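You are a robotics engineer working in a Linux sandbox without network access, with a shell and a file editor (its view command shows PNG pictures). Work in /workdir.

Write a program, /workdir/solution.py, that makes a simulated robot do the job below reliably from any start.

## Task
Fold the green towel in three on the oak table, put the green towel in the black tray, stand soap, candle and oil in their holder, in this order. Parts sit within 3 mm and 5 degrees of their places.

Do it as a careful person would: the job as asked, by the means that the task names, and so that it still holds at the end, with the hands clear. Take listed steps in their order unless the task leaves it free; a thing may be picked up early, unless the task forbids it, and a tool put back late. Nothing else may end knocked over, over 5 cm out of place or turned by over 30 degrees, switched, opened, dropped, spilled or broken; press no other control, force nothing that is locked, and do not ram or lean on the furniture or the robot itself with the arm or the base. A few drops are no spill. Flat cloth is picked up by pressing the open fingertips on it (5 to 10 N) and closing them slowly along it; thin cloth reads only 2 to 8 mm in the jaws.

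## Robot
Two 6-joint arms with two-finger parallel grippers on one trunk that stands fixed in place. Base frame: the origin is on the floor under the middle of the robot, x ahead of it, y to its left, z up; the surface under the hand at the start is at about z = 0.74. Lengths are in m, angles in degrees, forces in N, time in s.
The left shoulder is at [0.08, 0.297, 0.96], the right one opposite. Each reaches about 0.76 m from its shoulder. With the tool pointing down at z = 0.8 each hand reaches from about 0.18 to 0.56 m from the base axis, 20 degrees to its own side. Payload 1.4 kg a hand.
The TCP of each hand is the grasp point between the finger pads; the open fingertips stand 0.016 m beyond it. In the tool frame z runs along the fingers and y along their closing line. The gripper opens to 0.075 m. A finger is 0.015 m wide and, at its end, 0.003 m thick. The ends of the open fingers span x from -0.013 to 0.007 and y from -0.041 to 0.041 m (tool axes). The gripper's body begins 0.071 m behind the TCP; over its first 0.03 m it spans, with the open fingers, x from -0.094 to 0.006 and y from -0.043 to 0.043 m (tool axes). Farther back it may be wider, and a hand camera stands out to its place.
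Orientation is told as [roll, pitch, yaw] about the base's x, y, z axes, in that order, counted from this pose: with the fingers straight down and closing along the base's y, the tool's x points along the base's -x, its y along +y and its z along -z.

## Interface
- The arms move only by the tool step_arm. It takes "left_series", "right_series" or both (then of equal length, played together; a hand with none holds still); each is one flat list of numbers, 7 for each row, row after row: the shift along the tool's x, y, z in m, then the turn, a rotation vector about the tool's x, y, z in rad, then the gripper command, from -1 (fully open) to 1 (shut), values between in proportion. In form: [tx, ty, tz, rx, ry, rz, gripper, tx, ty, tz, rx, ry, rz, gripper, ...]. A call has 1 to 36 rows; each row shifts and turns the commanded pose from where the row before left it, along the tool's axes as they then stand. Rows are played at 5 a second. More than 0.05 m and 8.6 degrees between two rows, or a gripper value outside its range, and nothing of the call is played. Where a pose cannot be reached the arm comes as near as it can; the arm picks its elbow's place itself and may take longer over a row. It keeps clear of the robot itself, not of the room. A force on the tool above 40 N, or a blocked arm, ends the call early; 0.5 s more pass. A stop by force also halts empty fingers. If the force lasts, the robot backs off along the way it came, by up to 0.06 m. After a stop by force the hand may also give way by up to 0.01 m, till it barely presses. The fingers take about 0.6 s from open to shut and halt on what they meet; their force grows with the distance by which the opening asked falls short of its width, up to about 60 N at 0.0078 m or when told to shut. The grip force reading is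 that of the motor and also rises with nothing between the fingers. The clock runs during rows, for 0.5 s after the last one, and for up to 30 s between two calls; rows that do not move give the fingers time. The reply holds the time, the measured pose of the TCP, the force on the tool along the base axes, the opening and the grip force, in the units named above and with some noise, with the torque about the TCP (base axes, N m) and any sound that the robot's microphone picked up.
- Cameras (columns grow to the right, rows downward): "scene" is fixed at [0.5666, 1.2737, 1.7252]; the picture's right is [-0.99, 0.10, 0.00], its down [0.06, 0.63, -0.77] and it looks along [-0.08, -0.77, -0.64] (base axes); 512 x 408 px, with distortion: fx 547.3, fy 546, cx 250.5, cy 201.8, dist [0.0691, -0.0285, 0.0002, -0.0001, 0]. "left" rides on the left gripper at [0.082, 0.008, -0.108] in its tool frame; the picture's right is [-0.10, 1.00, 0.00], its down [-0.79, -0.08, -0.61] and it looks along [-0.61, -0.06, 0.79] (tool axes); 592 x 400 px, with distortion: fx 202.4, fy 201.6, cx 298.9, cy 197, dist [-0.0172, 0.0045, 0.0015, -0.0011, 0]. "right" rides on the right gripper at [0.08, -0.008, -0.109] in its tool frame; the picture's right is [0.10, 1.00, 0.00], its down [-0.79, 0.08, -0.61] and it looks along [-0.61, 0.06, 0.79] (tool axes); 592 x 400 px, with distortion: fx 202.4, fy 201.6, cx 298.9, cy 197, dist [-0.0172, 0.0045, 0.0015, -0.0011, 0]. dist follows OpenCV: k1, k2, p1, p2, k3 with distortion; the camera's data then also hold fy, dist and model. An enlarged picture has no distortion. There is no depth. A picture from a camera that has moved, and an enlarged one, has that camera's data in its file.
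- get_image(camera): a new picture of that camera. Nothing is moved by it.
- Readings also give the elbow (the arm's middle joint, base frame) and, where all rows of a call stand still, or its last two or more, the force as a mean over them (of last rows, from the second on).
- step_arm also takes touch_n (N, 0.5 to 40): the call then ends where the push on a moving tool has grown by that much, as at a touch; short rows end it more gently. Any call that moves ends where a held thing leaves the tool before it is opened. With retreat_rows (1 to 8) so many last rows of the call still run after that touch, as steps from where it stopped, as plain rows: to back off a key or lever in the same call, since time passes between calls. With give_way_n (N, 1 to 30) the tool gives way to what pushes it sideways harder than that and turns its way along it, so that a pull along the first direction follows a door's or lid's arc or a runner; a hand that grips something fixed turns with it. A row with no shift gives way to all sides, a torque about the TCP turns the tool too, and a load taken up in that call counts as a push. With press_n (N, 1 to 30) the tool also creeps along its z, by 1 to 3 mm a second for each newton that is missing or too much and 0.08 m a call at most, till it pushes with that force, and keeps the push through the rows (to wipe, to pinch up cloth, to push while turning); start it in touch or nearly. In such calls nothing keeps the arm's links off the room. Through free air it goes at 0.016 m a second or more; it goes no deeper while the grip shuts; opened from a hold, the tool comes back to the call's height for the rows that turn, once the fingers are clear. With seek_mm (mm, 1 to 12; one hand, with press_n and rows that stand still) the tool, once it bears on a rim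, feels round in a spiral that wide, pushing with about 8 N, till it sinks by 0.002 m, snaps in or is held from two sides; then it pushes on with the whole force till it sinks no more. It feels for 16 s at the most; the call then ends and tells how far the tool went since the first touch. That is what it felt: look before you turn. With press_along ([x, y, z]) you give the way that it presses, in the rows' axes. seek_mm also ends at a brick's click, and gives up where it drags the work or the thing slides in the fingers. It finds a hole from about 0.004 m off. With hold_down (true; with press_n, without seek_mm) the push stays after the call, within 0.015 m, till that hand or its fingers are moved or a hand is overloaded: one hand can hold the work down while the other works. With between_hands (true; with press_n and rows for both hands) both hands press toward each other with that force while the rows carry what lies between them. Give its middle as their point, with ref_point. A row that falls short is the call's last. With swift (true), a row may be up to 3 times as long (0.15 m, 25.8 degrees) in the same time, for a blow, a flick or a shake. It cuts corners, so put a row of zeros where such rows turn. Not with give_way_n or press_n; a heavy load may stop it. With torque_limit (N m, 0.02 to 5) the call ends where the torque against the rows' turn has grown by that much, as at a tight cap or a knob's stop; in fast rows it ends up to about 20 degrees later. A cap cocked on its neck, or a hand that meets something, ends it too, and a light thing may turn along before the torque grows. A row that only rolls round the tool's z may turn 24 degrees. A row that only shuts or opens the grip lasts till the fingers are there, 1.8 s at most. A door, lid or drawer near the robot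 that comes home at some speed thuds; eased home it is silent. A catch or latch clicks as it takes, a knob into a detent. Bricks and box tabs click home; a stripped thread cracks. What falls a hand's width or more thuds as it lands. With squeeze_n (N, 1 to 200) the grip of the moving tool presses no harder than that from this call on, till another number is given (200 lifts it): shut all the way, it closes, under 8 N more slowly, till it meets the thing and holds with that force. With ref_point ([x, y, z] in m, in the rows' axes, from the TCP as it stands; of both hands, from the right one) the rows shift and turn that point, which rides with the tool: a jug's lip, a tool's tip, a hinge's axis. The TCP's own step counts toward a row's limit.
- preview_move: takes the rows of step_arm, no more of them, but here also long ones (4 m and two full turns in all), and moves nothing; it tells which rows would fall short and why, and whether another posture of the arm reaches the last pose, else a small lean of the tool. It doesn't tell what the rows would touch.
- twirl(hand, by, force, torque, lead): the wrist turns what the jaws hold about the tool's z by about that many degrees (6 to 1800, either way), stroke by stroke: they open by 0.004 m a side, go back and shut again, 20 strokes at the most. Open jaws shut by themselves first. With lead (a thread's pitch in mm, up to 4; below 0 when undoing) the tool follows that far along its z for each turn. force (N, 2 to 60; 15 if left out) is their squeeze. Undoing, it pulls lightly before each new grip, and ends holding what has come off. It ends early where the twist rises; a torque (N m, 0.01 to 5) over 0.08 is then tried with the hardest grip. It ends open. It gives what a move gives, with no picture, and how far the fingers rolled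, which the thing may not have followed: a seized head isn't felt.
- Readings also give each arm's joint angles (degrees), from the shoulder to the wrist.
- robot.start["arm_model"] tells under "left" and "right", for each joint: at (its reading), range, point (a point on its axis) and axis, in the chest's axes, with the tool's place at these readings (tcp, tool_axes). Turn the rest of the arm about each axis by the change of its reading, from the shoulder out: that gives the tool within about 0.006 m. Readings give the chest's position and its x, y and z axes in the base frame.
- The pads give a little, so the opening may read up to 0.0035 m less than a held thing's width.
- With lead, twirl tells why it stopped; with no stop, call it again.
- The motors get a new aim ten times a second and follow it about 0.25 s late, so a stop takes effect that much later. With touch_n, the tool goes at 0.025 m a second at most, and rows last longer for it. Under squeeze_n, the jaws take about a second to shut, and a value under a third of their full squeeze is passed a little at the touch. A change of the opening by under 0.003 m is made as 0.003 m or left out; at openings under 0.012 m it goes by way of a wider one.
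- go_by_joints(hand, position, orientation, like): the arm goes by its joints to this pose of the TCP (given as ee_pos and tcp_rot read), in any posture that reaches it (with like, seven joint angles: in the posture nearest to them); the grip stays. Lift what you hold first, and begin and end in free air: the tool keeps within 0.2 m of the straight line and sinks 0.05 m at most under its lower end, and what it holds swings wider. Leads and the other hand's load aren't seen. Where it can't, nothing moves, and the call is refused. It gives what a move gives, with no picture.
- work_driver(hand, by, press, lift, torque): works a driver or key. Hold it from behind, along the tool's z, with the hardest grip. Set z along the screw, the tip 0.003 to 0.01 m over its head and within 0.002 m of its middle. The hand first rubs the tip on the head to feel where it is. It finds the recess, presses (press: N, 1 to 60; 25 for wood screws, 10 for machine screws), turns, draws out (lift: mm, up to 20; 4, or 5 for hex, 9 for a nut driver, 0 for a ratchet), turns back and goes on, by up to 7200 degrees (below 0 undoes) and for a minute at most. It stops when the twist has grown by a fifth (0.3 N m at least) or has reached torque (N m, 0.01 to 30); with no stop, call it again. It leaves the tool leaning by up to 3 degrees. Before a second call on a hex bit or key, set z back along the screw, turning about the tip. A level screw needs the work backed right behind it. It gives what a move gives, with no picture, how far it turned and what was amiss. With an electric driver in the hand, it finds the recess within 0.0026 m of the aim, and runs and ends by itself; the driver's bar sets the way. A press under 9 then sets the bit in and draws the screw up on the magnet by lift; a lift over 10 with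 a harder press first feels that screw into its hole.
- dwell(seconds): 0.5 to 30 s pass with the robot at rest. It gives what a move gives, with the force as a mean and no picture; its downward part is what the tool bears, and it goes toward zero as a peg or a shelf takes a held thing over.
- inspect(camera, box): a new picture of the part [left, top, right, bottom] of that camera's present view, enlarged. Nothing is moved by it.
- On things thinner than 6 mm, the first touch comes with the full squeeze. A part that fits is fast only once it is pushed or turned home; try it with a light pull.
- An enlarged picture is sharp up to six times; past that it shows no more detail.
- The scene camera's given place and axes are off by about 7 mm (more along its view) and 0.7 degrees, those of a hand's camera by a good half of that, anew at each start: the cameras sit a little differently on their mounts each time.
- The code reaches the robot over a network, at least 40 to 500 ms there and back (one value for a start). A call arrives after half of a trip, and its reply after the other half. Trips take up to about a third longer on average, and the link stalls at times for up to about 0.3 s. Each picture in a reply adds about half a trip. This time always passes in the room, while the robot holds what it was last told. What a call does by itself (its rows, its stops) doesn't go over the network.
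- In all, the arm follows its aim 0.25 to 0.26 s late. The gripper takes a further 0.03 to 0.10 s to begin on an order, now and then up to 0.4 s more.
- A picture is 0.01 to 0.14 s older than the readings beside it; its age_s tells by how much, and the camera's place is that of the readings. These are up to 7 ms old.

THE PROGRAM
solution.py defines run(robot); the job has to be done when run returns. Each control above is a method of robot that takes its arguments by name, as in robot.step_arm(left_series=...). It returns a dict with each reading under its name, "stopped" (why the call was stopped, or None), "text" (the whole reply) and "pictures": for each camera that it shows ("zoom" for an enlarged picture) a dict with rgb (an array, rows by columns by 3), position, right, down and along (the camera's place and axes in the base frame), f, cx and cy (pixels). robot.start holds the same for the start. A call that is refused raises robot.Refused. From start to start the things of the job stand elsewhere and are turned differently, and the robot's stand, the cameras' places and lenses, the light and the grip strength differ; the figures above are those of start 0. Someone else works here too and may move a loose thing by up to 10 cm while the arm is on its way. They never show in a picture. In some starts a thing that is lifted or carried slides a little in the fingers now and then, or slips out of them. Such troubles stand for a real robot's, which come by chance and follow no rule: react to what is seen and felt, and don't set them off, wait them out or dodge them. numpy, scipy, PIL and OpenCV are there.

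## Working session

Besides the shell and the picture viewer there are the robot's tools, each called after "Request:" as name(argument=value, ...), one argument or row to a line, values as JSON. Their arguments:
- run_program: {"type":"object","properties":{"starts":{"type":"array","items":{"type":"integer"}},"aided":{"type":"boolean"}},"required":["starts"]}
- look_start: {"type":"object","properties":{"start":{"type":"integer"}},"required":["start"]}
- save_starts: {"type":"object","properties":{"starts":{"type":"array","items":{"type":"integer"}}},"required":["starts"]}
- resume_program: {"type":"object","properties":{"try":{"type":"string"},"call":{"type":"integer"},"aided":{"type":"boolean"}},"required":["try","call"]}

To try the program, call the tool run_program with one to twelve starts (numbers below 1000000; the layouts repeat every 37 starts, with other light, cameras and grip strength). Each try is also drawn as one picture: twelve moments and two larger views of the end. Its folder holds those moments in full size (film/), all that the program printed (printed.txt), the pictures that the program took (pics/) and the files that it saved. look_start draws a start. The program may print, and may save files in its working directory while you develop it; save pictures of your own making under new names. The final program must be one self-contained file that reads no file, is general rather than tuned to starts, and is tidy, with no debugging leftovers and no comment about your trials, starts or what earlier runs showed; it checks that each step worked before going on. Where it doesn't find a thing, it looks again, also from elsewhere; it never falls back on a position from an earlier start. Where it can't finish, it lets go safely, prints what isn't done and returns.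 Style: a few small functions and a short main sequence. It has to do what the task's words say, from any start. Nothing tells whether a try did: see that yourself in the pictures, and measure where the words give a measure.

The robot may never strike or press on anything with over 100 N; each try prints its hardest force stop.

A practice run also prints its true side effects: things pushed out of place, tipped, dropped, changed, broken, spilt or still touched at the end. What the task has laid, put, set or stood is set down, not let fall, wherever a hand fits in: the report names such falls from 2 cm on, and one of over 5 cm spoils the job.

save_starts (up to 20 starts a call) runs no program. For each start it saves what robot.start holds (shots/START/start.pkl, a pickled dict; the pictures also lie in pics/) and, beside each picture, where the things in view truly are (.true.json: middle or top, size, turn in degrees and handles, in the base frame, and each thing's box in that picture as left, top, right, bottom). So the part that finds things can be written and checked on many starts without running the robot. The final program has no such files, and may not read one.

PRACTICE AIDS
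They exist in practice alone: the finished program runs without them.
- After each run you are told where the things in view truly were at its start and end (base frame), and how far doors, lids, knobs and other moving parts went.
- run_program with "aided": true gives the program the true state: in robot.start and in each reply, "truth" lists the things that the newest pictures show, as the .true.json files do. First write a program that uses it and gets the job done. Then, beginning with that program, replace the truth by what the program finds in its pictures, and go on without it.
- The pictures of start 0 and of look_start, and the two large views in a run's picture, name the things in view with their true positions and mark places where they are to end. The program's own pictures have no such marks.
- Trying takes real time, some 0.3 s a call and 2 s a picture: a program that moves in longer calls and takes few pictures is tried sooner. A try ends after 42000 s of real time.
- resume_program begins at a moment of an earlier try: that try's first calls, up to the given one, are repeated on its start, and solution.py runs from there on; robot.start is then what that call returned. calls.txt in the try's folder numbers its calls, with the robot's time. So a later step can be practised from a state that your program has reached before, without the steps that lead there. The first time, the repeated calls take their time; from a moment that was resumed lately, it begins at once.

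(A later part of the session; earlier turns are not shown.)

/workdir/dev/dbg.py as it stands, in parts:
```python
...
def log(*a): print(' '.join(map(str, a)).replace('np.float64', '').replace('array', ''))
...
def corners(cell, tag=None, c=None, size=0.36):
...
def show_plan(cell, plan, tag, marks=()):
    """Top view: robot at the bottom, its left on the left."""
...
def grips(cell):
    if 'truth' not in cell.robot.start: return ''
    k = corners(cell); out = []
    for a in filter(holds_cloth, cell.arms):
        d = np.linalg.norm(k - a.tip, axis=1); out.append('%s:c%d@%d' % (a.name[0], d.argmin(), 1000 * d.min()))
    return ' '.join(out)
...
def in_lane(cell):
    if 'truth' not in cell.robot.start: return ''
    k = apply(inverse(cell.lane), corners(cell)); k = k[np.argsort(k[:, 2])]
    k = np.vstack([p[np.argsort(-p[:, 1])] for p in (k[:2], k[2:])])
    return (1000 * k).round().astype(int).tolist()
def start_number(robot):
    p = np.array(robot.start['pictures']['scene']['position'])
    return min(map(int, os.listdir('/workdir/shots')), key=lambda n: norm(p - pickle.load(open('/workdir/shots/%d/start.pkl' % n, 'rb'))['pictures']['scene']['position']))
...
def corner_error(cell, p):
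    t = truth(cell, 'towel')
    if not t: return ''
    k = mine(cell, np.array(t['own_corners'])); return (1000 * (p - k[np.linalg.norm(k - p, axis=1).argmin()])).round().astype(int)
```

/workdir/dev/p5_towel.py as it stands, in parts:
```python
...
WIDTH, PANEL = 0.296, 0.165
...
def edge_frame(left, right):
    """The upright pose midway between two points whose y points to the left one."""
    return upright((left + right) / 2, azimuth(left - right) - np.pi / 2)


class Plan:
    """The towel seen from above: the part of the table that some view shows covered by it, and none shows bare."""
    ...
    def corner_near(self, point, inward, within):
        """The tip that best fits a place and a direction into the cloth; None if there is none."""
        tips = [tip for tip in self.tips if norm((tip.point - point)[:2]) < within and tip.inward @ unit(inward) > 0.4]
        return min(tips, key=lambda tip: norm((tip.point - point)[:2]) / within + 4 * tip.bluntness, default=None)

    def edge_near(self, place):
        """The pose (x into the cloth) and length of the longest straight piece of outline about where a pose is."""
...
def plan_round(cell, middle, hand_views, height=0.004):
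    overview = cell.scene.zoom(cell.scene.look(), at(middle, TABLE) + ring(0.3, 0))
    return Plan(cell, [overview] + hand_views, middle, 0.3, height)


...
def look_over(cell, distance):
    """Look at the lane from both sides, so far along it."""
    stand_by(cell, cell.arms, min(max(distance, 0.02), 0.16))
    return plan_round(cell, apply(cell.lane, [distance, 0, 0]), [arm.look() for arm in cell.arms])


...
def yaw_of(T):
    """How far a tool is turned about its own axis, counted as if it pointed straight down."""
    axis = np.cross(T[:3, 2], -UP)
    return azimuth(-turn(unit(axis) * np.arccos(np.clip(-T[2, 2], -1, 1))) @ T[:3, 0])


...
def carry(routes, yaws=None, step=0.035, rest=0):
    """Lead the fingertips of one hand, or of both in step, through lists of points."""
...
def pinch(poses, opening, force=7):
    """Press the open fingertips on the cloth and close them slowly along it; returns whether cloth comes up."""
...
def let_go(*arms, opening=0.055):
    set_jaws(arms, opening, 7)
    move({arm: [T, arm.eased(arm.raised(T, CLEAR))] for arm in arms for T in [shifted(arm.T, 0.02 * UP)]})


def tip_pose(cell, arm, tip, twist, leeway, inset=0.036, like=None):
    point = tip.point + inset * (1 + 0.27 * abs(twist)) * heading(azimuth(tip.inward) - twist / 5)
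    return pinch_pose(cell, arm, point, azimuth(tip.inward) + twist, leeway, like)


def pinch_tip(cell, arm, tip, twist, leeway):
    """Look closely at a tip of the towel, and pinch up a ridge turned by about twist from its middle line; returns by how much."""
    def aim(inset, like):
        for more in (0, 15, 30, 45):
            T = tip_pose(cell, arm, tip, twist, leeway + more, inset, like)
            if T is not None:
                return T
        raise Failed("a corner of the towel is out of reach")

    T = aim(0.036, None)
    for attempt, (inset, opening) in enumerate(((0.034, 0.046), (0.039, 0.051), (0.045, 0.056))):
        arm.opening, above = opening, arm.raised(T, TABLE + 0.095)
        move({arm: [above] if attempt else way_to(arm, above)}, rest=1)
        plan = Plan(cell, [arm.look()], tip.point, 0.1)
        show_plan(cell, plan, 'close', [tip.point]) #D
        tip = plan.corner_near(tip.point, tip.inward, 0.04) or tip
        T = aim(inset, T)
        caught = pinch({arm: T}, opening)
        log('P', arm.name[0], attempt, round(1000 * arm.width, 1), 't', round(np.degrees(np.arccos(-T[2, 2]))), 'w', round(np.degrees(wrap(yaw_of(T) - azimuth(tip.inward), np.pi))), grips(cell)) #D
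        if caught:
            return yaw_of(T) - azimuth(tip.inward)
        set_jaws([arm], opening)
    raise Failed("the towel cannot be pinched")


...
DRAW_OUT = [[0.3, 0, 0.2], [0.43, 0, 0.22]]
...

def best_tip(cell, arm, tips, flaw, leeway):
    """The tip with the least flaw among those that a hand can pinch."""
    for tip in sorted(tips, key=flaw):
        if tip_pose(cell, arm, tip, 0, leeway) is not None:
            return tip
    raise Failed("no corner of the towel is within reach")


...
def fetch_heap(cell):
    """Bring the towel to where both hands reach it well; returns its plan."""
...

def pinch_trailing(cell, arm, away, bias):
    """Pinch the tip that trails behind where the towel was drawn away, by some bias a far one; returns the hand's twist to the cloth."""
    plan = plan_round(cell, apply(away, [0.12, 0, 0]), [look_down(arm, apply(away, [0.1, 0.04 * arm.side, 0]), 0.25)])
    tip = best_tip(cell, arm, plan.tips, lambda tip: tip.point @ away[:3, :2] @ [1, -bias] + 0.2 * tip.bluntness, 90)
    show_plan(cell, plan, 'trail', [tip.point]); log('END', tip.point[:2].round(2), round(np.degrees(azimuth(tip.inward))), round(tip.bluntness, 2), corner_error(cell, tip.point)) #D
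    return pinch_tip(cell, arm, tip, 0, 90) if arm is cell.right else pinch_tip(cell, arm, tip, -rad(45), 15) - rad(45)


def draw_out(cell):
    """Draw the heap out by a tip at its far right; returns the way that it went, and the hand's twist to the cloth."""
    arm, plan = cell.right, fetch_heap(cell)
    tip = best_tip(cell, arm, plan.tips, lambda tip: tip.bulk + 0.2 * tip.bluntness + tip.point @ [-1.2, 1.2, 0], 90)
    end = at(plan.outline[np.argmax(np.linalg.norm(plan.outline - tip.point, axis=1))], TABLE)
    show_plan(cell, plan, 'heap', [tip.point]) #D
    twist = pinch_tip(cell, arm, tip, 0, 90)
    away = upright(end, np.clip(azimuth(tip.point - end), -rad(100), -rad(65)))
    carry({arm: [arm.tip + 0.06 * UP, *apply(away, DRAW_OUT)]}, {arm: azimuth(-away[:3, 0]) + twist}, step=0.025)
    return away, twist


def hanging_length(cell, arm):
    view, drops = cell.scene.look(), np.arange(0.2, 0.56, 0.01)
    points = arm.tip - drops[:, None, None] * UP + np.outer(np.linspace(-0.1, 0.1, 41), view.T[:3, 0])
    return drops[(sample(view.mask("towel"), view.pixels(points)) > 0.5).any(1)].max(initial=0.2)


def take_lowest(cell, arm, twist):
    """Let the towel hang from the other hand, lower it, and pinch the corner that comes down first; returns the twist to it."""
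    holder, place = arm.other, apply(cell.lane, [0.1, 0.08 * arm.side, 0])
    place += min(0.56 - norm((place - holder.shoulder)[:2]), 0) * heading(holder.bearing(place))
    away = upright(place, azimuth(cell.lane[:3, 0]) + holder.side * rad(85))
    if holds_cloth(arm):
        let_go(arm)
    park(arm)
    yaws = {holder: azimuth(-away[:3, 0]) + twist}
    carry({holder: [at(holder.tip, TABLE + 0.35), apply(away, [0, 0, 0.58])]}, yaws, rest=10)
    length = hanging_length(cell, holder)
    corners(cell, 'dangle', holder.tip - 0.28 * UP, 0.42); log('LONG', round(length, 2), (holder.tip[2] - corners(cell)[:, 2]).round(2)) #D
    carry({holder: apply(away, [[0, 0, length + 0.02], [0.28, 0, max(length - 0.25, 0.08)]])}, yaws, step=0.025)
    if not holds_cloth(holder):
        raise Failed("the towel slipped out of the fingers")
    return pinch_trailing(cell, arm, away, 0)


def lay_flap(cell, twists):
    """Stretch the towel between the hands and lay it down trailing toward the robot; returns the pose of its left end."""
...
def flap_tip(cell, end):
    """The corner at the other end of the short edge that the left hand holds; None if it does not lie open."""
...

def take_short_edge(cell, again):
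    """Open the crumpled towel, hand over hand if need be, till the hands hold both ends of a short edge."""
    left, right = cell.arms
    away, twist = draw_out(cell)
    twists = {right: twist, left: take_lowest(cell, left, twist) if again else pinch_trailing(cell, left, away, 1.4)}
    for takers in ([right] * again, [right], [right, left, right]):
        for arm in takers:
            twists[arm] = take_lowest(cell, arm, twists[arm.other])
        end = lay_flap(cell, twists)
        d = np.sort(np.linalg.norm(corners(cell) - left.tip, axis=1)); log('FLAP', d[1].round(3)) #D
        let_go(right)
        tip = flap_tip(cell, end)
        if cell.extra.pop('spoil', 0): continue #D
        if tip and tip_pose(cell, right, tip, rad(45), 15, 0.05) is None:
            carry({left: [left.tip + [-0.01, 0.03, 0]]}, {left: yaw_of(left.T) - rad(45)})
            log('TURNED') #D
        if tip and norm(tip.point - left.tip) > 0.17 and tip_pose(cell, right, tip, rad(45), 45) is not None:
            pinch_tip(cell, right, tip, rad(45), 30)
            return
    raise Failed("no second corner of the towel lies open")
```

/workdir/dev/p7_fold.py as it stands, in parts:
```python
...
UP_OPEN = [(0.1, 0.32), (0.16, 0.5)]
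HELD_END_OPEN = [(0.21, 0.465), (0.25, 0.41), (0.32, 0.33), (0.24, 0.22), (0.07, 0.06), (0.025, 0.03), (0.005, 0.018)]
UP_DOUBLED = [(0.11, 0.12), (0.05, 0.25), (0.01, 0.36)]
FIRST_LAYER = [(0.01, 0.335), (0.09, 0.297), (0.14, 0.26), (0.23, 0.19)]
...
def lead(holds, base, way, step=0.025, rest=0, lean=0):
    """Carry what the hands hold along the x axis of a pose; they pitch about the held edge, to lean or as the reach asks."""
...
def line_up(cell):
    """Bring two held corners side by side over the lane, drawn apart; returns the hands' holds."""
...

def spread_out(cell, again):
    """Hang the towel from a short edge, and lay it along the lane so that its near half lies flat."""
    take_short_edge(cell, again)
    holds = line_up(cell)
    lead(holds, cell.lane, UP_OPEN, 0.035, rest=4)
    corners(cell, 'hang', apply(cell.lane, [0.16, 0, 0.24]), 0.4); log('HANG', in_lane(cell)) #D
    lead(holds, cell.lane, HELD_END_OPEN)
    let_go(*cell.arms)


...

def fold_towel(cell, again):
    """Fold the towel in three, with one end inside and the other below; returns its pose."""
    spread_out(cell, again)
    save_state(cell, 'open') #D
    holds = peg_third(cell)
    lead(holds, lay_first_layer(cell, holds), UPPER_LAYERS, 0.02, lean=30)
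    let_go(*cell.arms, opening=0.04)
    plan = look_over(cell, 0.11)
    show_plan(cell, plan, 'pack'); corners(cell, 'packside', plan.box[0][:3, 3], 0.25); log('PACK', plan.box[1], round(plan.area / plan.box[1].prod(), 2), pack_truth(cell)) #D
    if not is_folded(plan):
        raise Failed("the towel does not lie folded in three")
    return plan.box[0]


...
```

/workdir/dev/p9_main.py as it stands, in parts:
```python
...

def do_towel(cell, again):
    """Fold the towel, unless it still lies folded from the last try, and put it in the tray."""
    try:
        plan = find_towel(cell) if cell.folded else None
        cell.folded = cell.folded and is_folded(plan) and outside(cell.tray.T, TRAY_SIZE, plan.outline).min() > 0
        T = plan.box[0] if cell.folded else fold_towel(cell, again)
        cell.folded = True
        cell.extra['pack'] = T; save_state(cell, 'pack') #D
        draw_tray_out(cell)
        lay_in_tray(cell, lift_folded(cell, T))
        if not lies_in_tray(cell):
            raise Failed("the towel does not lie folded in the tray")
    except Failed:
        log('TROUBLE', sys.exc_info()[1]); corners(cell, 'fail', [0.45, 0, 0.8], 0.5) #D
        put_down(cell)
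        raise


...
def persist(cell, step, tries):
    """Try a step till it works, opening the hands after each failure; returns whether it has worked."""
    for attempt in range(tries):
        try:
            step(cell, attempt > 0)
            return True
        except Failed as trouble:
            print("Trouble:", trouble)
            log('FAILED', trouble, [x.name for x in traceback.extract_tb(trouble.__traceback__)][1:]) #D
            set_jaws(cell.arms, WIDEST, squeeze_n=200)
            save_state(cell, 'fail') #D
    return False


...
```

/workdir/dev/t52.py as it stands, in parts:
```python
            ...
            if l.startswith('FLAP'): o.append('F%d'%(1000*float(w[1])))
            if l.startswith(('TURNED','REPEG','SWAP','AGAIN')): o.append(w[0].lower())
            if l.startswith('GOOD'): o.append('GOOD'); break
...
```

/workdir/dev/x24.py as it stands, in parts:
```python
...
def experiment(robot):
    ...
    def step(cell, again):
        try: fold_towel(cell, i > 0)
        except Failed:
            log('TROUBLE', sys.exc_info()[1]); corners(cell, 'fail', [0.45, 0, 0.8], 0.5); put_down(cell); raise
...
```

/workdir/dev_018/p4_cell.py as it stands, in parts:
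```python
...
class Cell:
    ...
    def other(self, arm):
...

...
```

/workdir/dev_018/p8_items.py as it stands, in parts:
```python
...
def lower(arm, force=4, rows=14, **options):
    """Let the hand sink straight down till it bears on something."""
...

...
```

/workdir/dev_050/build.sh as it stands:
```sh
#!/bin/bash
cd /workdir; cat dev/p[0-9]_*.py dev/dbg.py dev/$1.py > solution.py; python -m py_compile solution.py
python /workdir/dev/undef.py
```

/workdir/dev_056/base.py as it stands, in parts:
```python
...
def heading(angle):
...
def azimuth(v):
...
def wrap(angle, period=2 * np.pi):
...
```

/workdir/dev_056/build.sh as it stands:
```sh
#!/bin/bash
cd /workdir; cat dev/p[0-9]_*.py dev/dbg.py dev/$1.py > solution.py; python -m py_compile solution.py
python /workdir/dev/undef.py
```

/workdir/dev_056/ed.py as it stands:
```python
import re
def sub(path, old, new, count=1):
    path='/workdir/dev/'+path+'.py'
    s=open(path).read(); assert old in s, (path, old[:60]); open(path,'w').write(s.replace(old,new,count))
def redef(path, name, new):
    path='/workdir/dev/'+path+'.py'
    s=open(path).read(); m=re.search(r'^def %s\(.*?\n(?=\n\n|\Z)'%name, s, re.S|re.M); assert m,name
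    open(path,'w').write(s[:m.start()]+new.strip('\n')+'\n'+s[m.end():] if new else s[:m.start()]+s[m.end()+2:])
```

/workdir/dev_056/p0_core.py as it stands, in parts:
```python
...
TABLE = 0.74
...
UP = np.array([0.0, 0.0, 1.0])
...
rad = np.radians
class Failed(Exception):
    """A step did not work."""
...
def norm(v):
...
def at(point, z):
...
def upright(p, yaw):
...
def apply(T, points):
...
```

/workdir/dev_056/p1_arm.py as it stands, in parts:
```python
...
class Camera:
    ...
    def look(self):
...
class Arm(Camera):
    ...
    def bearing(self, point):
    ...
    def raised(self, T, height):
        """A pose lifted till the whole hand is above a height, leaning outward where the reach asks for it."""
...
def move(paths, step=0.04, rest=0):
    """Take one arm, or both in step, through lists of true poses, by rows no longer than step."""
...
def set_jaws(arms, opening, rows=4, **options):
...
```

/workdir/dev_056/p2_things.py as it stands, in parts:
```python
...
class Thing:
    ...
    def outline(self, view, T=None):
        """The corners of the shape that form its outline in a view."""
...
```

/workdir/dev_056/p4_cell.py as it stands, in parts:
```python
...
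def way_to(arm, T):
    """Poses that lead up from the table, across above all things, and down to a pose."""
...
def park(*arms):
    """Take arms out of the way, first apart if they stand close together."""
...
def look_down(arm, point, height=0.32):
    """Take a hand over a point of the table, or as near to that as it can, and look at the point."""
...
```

View /workdir/tmp/a.png

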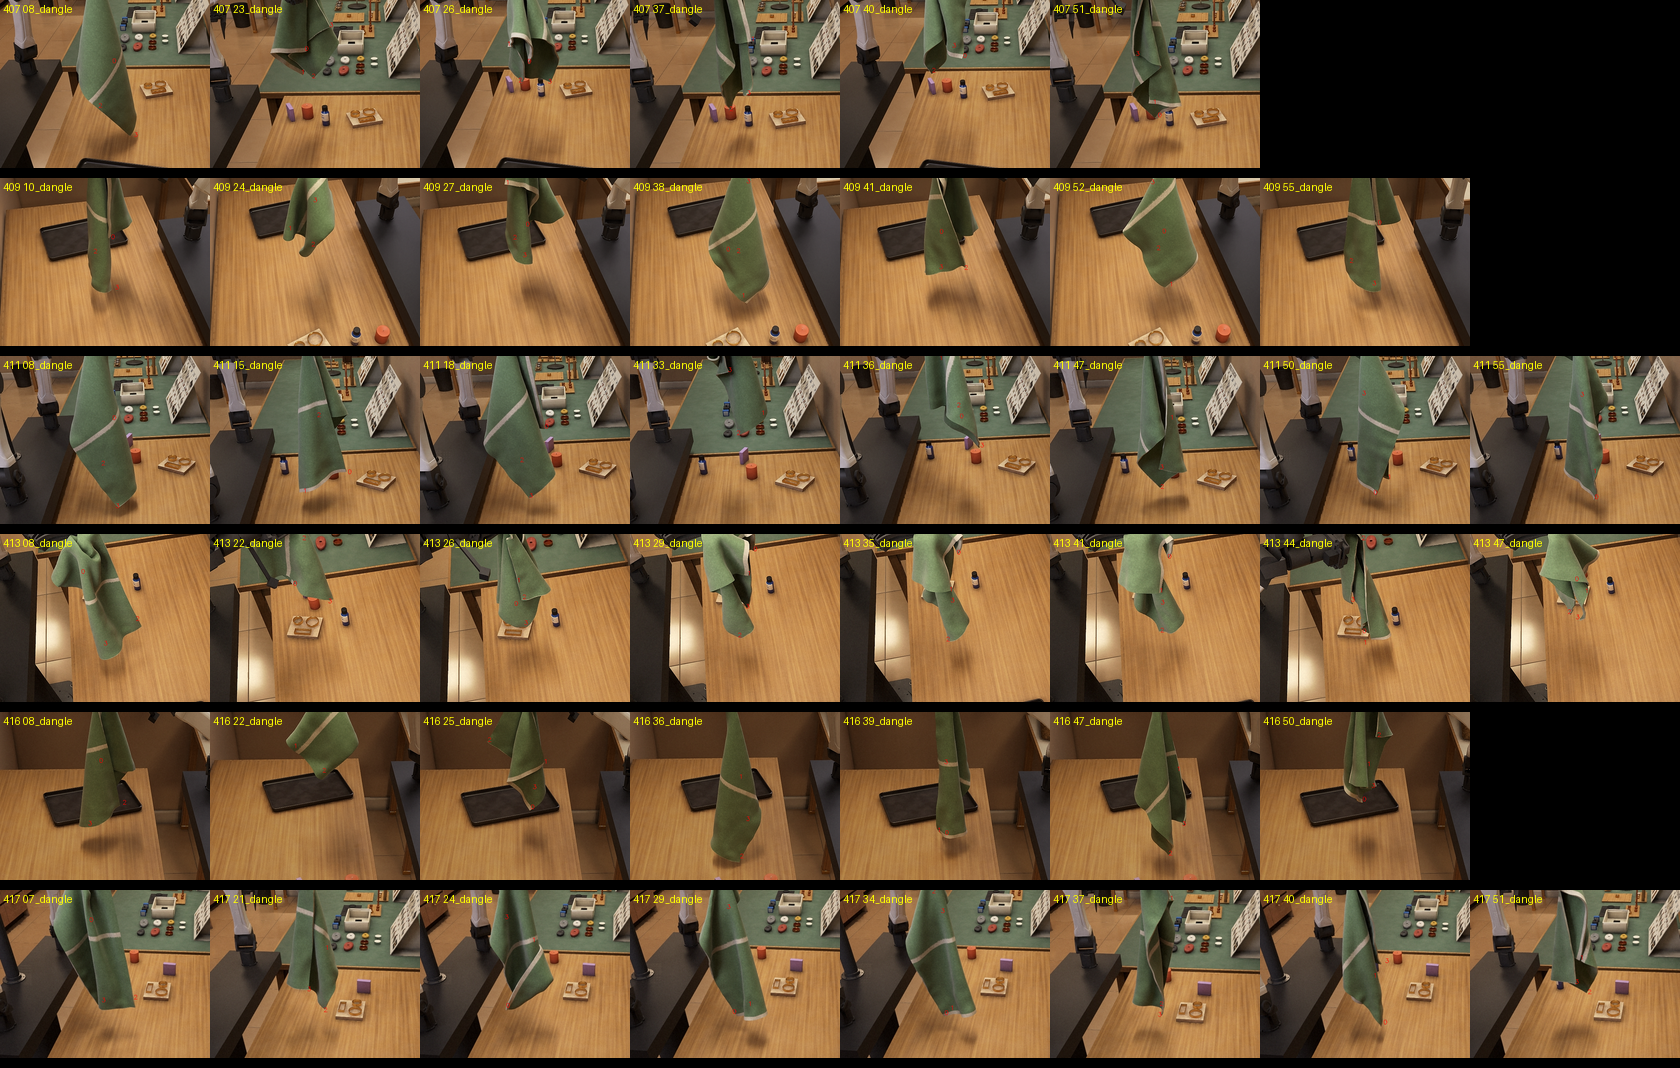

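```bash
cd /workdir; python dev/t53.py 58 'lie open$|lie flat' hang,open 210 4
```

```text
(1050, 1680, 3)
```

View /workdir/tmp/a.png

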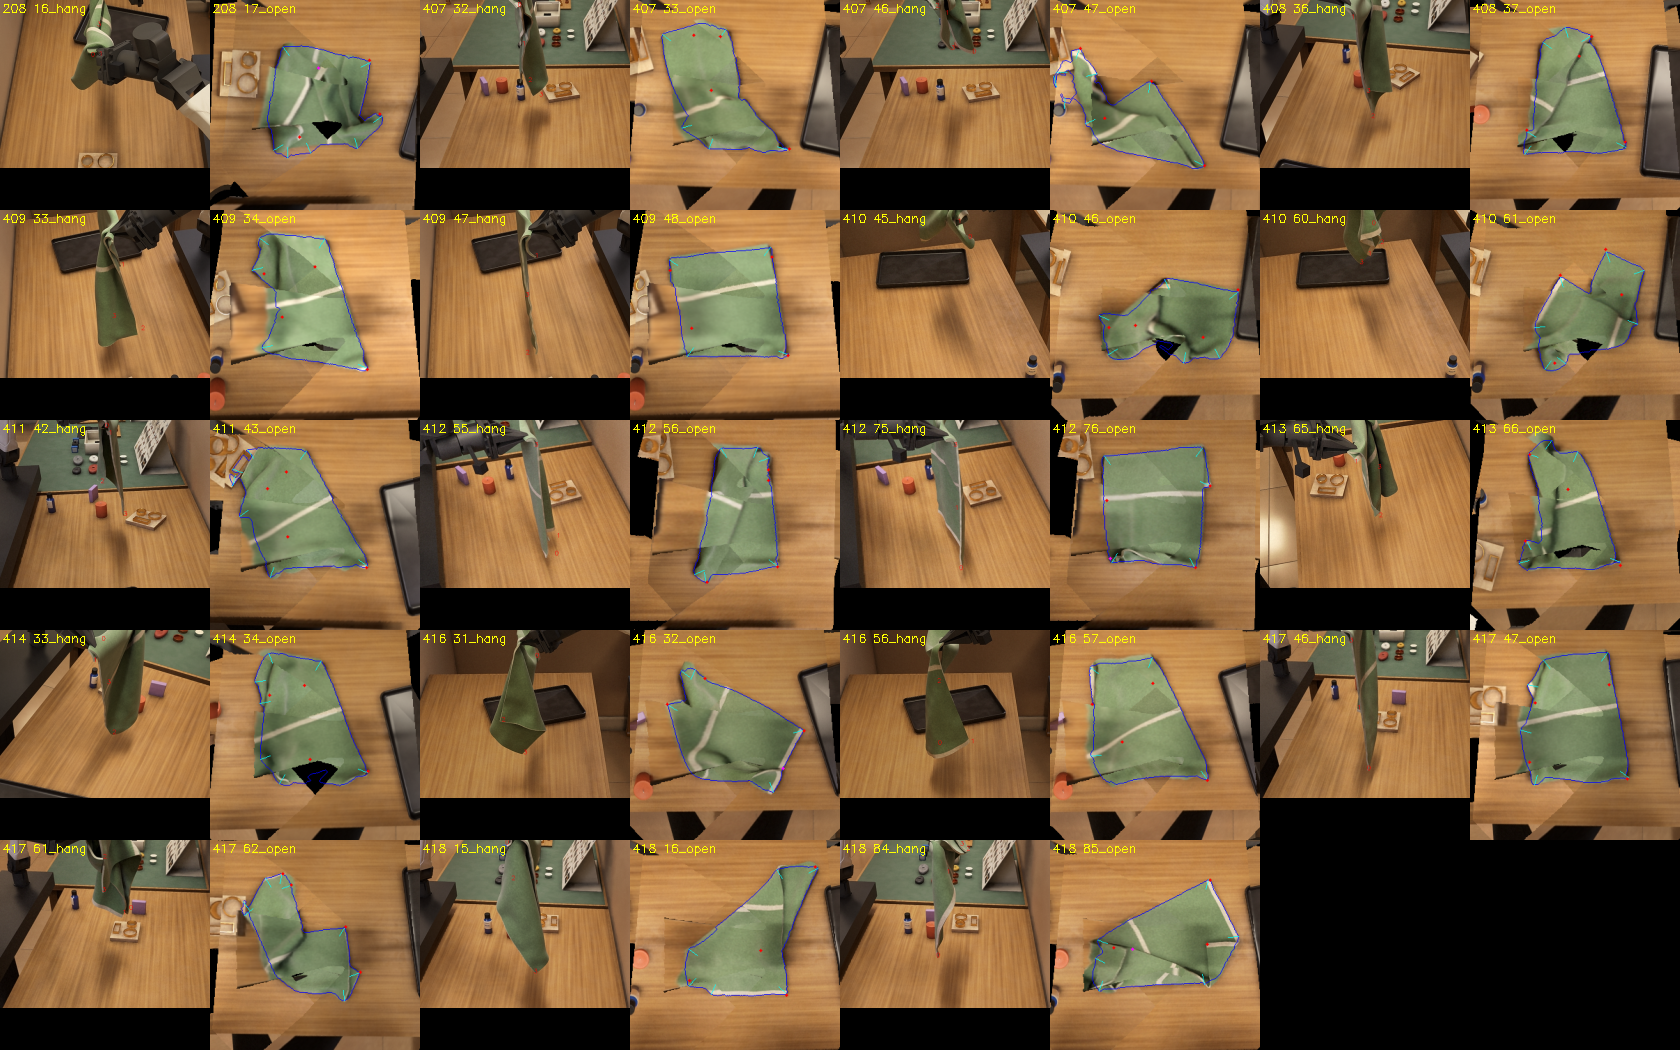

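```bash
cd /workdir; for s in 410 411; do grep -E "^(P |END|S |TROUBLE|LONG)" runs/058_start$s/log.txt | head -9 | cut -c1-250; done; grep -h TROUBLE runs/058_start{413,414}/log.txt | cut -c1-200; python dev/t53.py 58 'left the tool|slipped|cannot be pinched|reach' heap,trail,close,fail 200 2
```

```text
P r 0 4.3 t 28 w -60 r:c2@30
END [0.48 0.01] -124 0.32 [-8  0  0]
P l 0 4.0 t 4 w -30 l:c1@32 r:c2@26
S 415 l:c1@31 r:c2@22
LONG 0.52 [0.26 0.01 0.42 0.51]
END [ 0.4  -0.15] -178 0.31 [ 28 -10 -15]
P r 0 0.0 t 0 w 0 l:c1@29
P r 1 2.2 t 0 w 0 l:c1@29 r:c3@8
TROUBLE a move was stopped: stopped in row 2 (right hand): the held thing left the tool; the commanded pose is now the measured one
P r 0 7.4 t 0 w 0 r:c2@32
END [ 0.4  -0.08] -120 0.31 [-1  3 -2]
P l 0 4.2 t 0 w -45 l:c1@26 r:c2@36
S 452 l:c1@28 r:c2@20
LONG 0.55 [0.24 0.02 0.42 0.52]
END [ 0.36 -0.21] 102 0.32 [ 3  1 -5]
P r 0 4.8 t 0 w 0 l:c1@30 r:c3@37
TROUBLE a move was stopped: stopped in row 14 (right hand): the held thing left the tool; the commanded pose is now the measured one
P r 0 0.0 t 0 w 0 
TROUBLE the towel slipped out of the fingers
TROUBLE no second corner of the towel lies open
TROUBLE the towel does not lie open
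TROUBLE the towel does not lie flat
TROUBLE a corner of the towel is out of reach
TROUBLE a corner of the towel is out of reach
(1400, 1600, 3)
```

View /workdir/tmp/a.png

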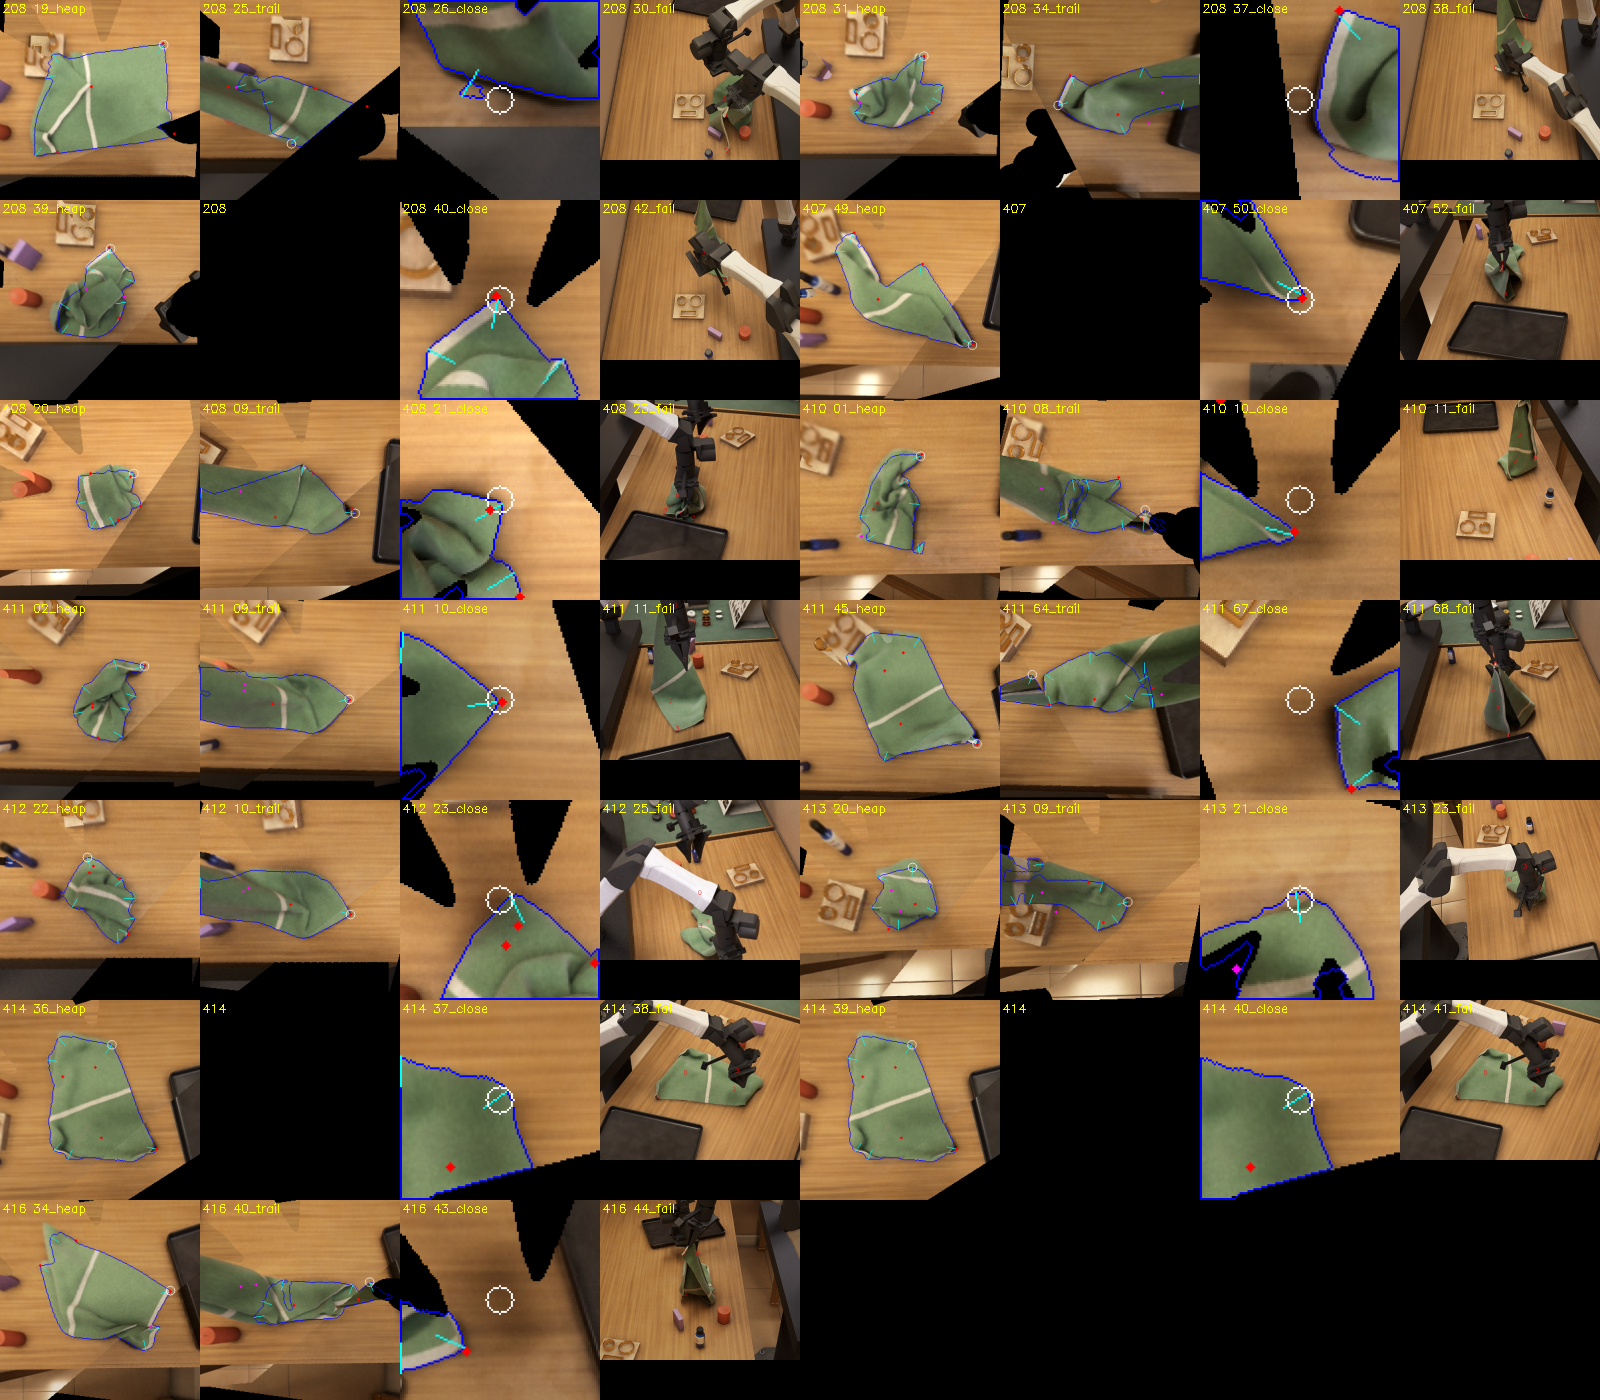

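```bash
cd /workdir/dev; python - <<'EOF'
from ed import *
redef('p5_towel','pinch_tip','''
def pinch_tip(cell, arm, tip, twist, leeway):
    """Look closely at a tip of the towel, and pinch up a ridge turned by about twist from its middle line; returns by how much."""
    def aim(inset, like):
        poses = (tip_pose(cell, arm, tip, twist, leeway + more, inset, like) for more in (0, 15, 30, 45))
        return next((T for T in poses if T is not None), like)

    T = aim(0.036, None)
    if T is None:
        raise Failed("a corner of the towel is out of reach")
    for attempt, (inset, opening, within) in enumerate(((0.034, 0.046, 0.04), (0.039, 0.051, 0.065), (0.045, 0.056, 0.09))):
        arm.opening, above = opening, arm.raised(T, TABLE + 0.095)
        move({arm: [above] if attempt else way_to(arm, above)}, rest=1)
        plan = Plan(cell, [arm.look()], tip.point, within + 0.06)
        show_plan(cell, plan, 'close', [tip.point]) #D
        tip = plan.corner_near(tip.point, tip.inward, within) or tip
        T = aim(inset, T)
        caught = pinch({arm: T}, opening)
        log('P', arm.name[0], attempt, round(1000 * arm.width, 1), 't', round(np.degrees(np.arccos(-T[2, 2]))), 'w', round(np.degrees(wrap(yaw_of(T) - azimuth(tip.inward), np.pi))), grips(cell)) #D
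        if caught:
            return yaw_of(T) - azimuth(tip.inward)
        set_jaws([arm], opening)
    raise Failed("the towel cannot be pinched")
''')
redef('p5_towel','pinch_trailing','')
redef('p5_towel','hanging_length','')
redef('p5_towel','draw_out','''
def draw_out(cell, plan):
    """Draw the heap out by a tip at its far right, and pinch the far corner that trails behind; returns the hands' twists to the cloth."""
    left, right = cell.arms
    tip = best_tip(cell, right, plan.tips, lambda tip: tip.bulk + 0.2 * tip.bluntness + tip.point @ [-1.2, 1.2, 0])
    end = at(plan.outline[np.argmax(np.linalg.norm(plan.outline - tip.point, axis=1))], TABLE)
    show_plan(cell, plan, 'heap', [tip.point]) #D
    twist = pinch_tip(cell, right, tip, 0, 90)
    away = upright(end, np.clip(azimuth(tip.point - end), -rad(100), -rad(65)))
    carry({right: [right.tip + 0.06 * UP, *apply(away, DRAW_OUT)]}, {right: azimuth(-away[:3, 0]) + twist}, step=0.025)
    plan = plan_round(cell, apply(away, [0.12, 0, 0]), [look_down(left, apply(away, [0.1, 0.04, 0]), 0.25)])
    tip = best_tip(cell, left, plan.tips, lambda tip: tip.point @ away[:3, :2] @ [1, -1.4] + 0.2 * tip.bluntness)
    show_plan(cell, plan, 'trail', [tip.point]); log('END', tip.point[:2].round(2), round(np.degrees(azimuth(tip.inward))), round(tip.bluntness, 2), corner_error(cell, tip.point)) #D
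    return {left: pinch_tip(cell, left, tip, -rad(45), 15) - rad(45), right: twist}
''')
redef('p5_towel','take_lowest','''
def take_lowest(cell, twist):
    """Hang the towel from the left hand, lower it, and pinch the corner that comes down first; returns the right hand's twist to it."""
    left, right = cell.arms
    place = apply(cell.lane, [0.1, -0.08, 0])
    place += min(0.56 - norm((place - left.shoulder)[:2]), 0) * heading(left.bearing(place))
    away = upright(place, azimuth(cell.lane[:3, 0]) + rad(85))
    park(right)
    carry({left: [at(left.tip, TABLE + 0.35), apply(away, LOWER[0])]}, {left: azimuth(-away[:3, 0]) + twist}, rest=10)
    corners(cell, 'dangle', left.tip - 0.28 * UP, 0.42); log('LONG', 0.55, (left.tip[2] - corners(cell)[:, 2]).round(2)) #D
    carry({left: apply(away, LOWER[1:])}, {left: yaw_of(left.T)}, step=0.025)
    plan = Plan(cell, [look_down(right, apply(away, [0.04, 0, 0]), 0.25)], place, 0.25)
    tip = best_tip(cell, right, plan.tips, lambda tip: tip.point @ away[:3, 0] + 0.2 * tip.bluntness)
    show_plan(cell, plan, 'trail', [tip.point]); log('END', tip.point[:2].round(2), round(np.degrees(azimuth(tip.inward))), round(tip.bluntness, 2), corner_error(cell, tip.point)) #D
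    return pinch_tip(cell, right, tip, 0, 90)
''')
sub('p5_towel','FLAPS = ','LOWER = [[0, 0, 0.58], [0, 0, 0.53], [0.28, 0, 0.26]]\nFLAPS = ')
sub('p5_towel','def best_tip(cell, arm, tips, flaw, leeway):','def best_tip(cell, arm, tips, flaw, twist=0, leeway=90):')
sub('p5_towel','tip_pose(cell, arm, tip, 0, leeway)','tip_pose(cell, arm, tip, twist, leeway)')
redef('p5_towel','take_short_edge','''
def take_short_edge(cell, plan):
    """Open the crumpled towel till the hands hold both ends of a short edge, pinched from the same face."""
    left, right = cell.arms
    twists = draw_out(cell, plan)
    for again in (False, True):
        if again:
            twists[right] = take_lowest(cell, twists[left])
        end = lay_flap(cell, twists)
        d = np.sort(np.linalg.norm(corners(cell) - left.tip, axis=1)); log('FLAP', d[1].round(3)) #D
        let_go(right)
        tip = flap_tip(cell, end)
        if cell.extra.pop('spoil', 0): continue #D
        if tip is None or norm(tip.point - left.tip) < 0.17:
            continue
        if tip_pose(cell, right, tip, rad(45), 15, 0.05) is None:
            carry({left: [left.tip + [-0.01, 0.03, 0]]}, {left: yaw_of(left.T) - rad(45)})
            log('TURNED') #D
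        if tip_pose(cell, right, tip, rad(45), 45) is not None:
            pinch_tip(cell, right, tip, rad(45), 30)
            return
    raise Failed("no second corner of the towel lies open")


def take_near_end(cell):
    """Pinch the tips at the towel's near left and near right; returns whether they are the ends of a short edge."""
    plan, tips = look_over(cell, 0.06), []
    for arm in cell.arms:
        way, twist = cell.lane[:3, :2] @ [1, -0.8 * arm.side], -arm.side * rad(45)
        tips.append(best_tip(cell, arm, plan.tips, lambda tip: tip.point @ way + 0.2 * tip.bluntness, twist, 60))
        show_plan(cell, plan, 'near' + arm.name[0], [tip.point for tip in tips]) #D
        pinch_tip(cell, arm, tips[-1], twist, 15)
    length = plan.edge_near(edge_frame(tips[0].point, tips[1].point))[1]
    log('SWAP', round(length, 3), round(norm(tips[0].point - tips[1].point), 3), [round(t.bluntness, 2) for t in tips], round(np.degrees(np.arccos(tips[0].inward @ tips[1].inward)))) #D
    return max(abs(length - WIDTH), abs(norm(tips[0].point - tips[1].point) - WIDTH)) < 0.025
''')
sub('p7_fold','UP_DOUBLED =','FREE_END_OPEN = [(0.0, 0.5), (-0.01, 0.475), (0.05, 0.4), (0.26, 0.18), (0.27, 0.05)]\nUP_DOUBLED =')
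redef('p7_fold','spread_out','''
def hang_and_lay(cell, way):
    holds = line_up(cell)
    lead(holds, cell.lane, UP_OPEN, 0.035, rest=4)
    corners(cell, 'hang', apply(cell.lane, [0.16, 0, 0.24]), 0.4); log('HANG', in_lane(cell)) #D
    lead(holds, cell.lane, way)
    let_go(*cell.arms)


def spread_out(cell, attempt):
    """Lay the towel along the lane so that its near half lies flat; later attempts hang it from one end after the other."""
    plan = fetch_heap(cell)
    if attempt % 2:
        take_near_end(cell)
    else:
        take_short_edge(cell, plan)
    for _ in range(3 if attempt else 0):
        hang_and_lay(cell, FREE_END_OPEN)
        if take_near_end(cell):
            break
    hang_and_lay(cell, HELD_END_OPEN)
''')
sub('p7_fold','def fold_towel(cell, again):','def fold_towel(cell, attempt):')
sub('p7_fold','spread_out(cell, again)','spread_out(cell, attempt)')
sub('p9_main','def do_towel(cell, again)','def do_towel(cell, attempt)')
sub('p9_main','fold_towel(cell, again)','fold_towel(cell, attempt)')
sub('p9_main','step(cell, attempt > 0)','step(cell, attempt)')
s=open('x24.py').read().replace('fold_towel(cell, i > 0)','fold_towel(cell, i and i + start_number(robot) % 2)')
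open('x24.py','w').write(s)
s=open('t52.py').read().replace("o.append(w[0].lower())","o.append(w[0].lower()+('%d/%d'%(100*float(w[1]),100*float(w[2])) if w[1:] else ''))")
open('t52.py','w').write(s)
EOF
./build.sh x24; grep -n -A3 "^def start_number" dbg.py
```

```text
137:def start_number(robot):
138-    p = np.array(robot.start['pictures']['scene']['position'])
139-    return min(map(int, os.listdir('/workdir/shots')), key=lambda n: norm(p - pickle.load(open('/workdir/shots/%d/start.pkl' % n, 'rb'))['pictures']['scene']['position']))
140-def quick_cell(robot):
```

```bash
cd /workdir/dev; sed -n 140,156p dbg.py | cut -c1-200; sed -i 's/start_number(robot) % 2/int(1e5 * cell.scene.first[0, 3]) % 2/' x24.py; ./build.sh x24; ls ../shots | tr '\n' ' '
```

```text
def quick_cell(robot):
    """A cell with the calibration of an earlier run of the same start."""
    import glob
    cell = Cell(robot); cell.extra = {}; print('START', start_number(robot))
    for f in sorted(glob.glob('/workdir/runs/*/state_cal.pkl'), reverse=True):
        try: d = pickle.load(open(f, 'rb'))
        except Exception: continue
        if 'first' in d and np.allclose(d['first'], cell.scene.first) and len(d['errors'][0]) == len(cell.left.errors):
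            for c, e in zip((cell.left, cell.right, cell.scene), d['errors']): c.errors = e
            for k, T in d['things'].items(): cell.things[k].T = T
            cell.extra = d['extra']; break
    else:
        persist(cell, get_bearings, 3)
        if 'truth' in robot.start: report_things(cell)
    cell.left.wall = cell.right.wall = cell.table.T @ pose([TABLE_SIZE[0] / 2, 0, 0]); log('TABLE', cell.table.T[:2, 3], round(np.degrees(azimuth(cell.table.T[:3, 0])), 1))
    save_state(cell, 'cal')
    return cell
0 1 10 1000 1001 1002 101 105 11 12 13 14 15 16 17 18 19 2 20 200 201 202 203 204 205 206 207 208 209 21 210 211 22 23 24 25 26 27 28 29 3 30 300 301 302 303 304 305 306 307 31 32 33 34 35 36 37 38 39 4 40 41 42 43 44 45 46 47 48 49 5 50 51 52 53 5308 5309 5310 5311 5312 5313 5314 5315 5316 5317 5318 5319 5320 5321 5322 5323 5324 5325 5326 5327 54 55 56 57 58 59 6 60 61 62 63 64 65 66 67 68 69 7 70 71 72 73 740000 740001 740002 740003 740004 740005 740006 740007 740008 740009 740010 740011 740012 740013 740014 740015 740016 740017 740018 740019 740020 740021 740022 740023 740024 740025 740026 740027 740028 740029 740030 740031 740032 740033 740034 740035 740036 8 82 9 
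```

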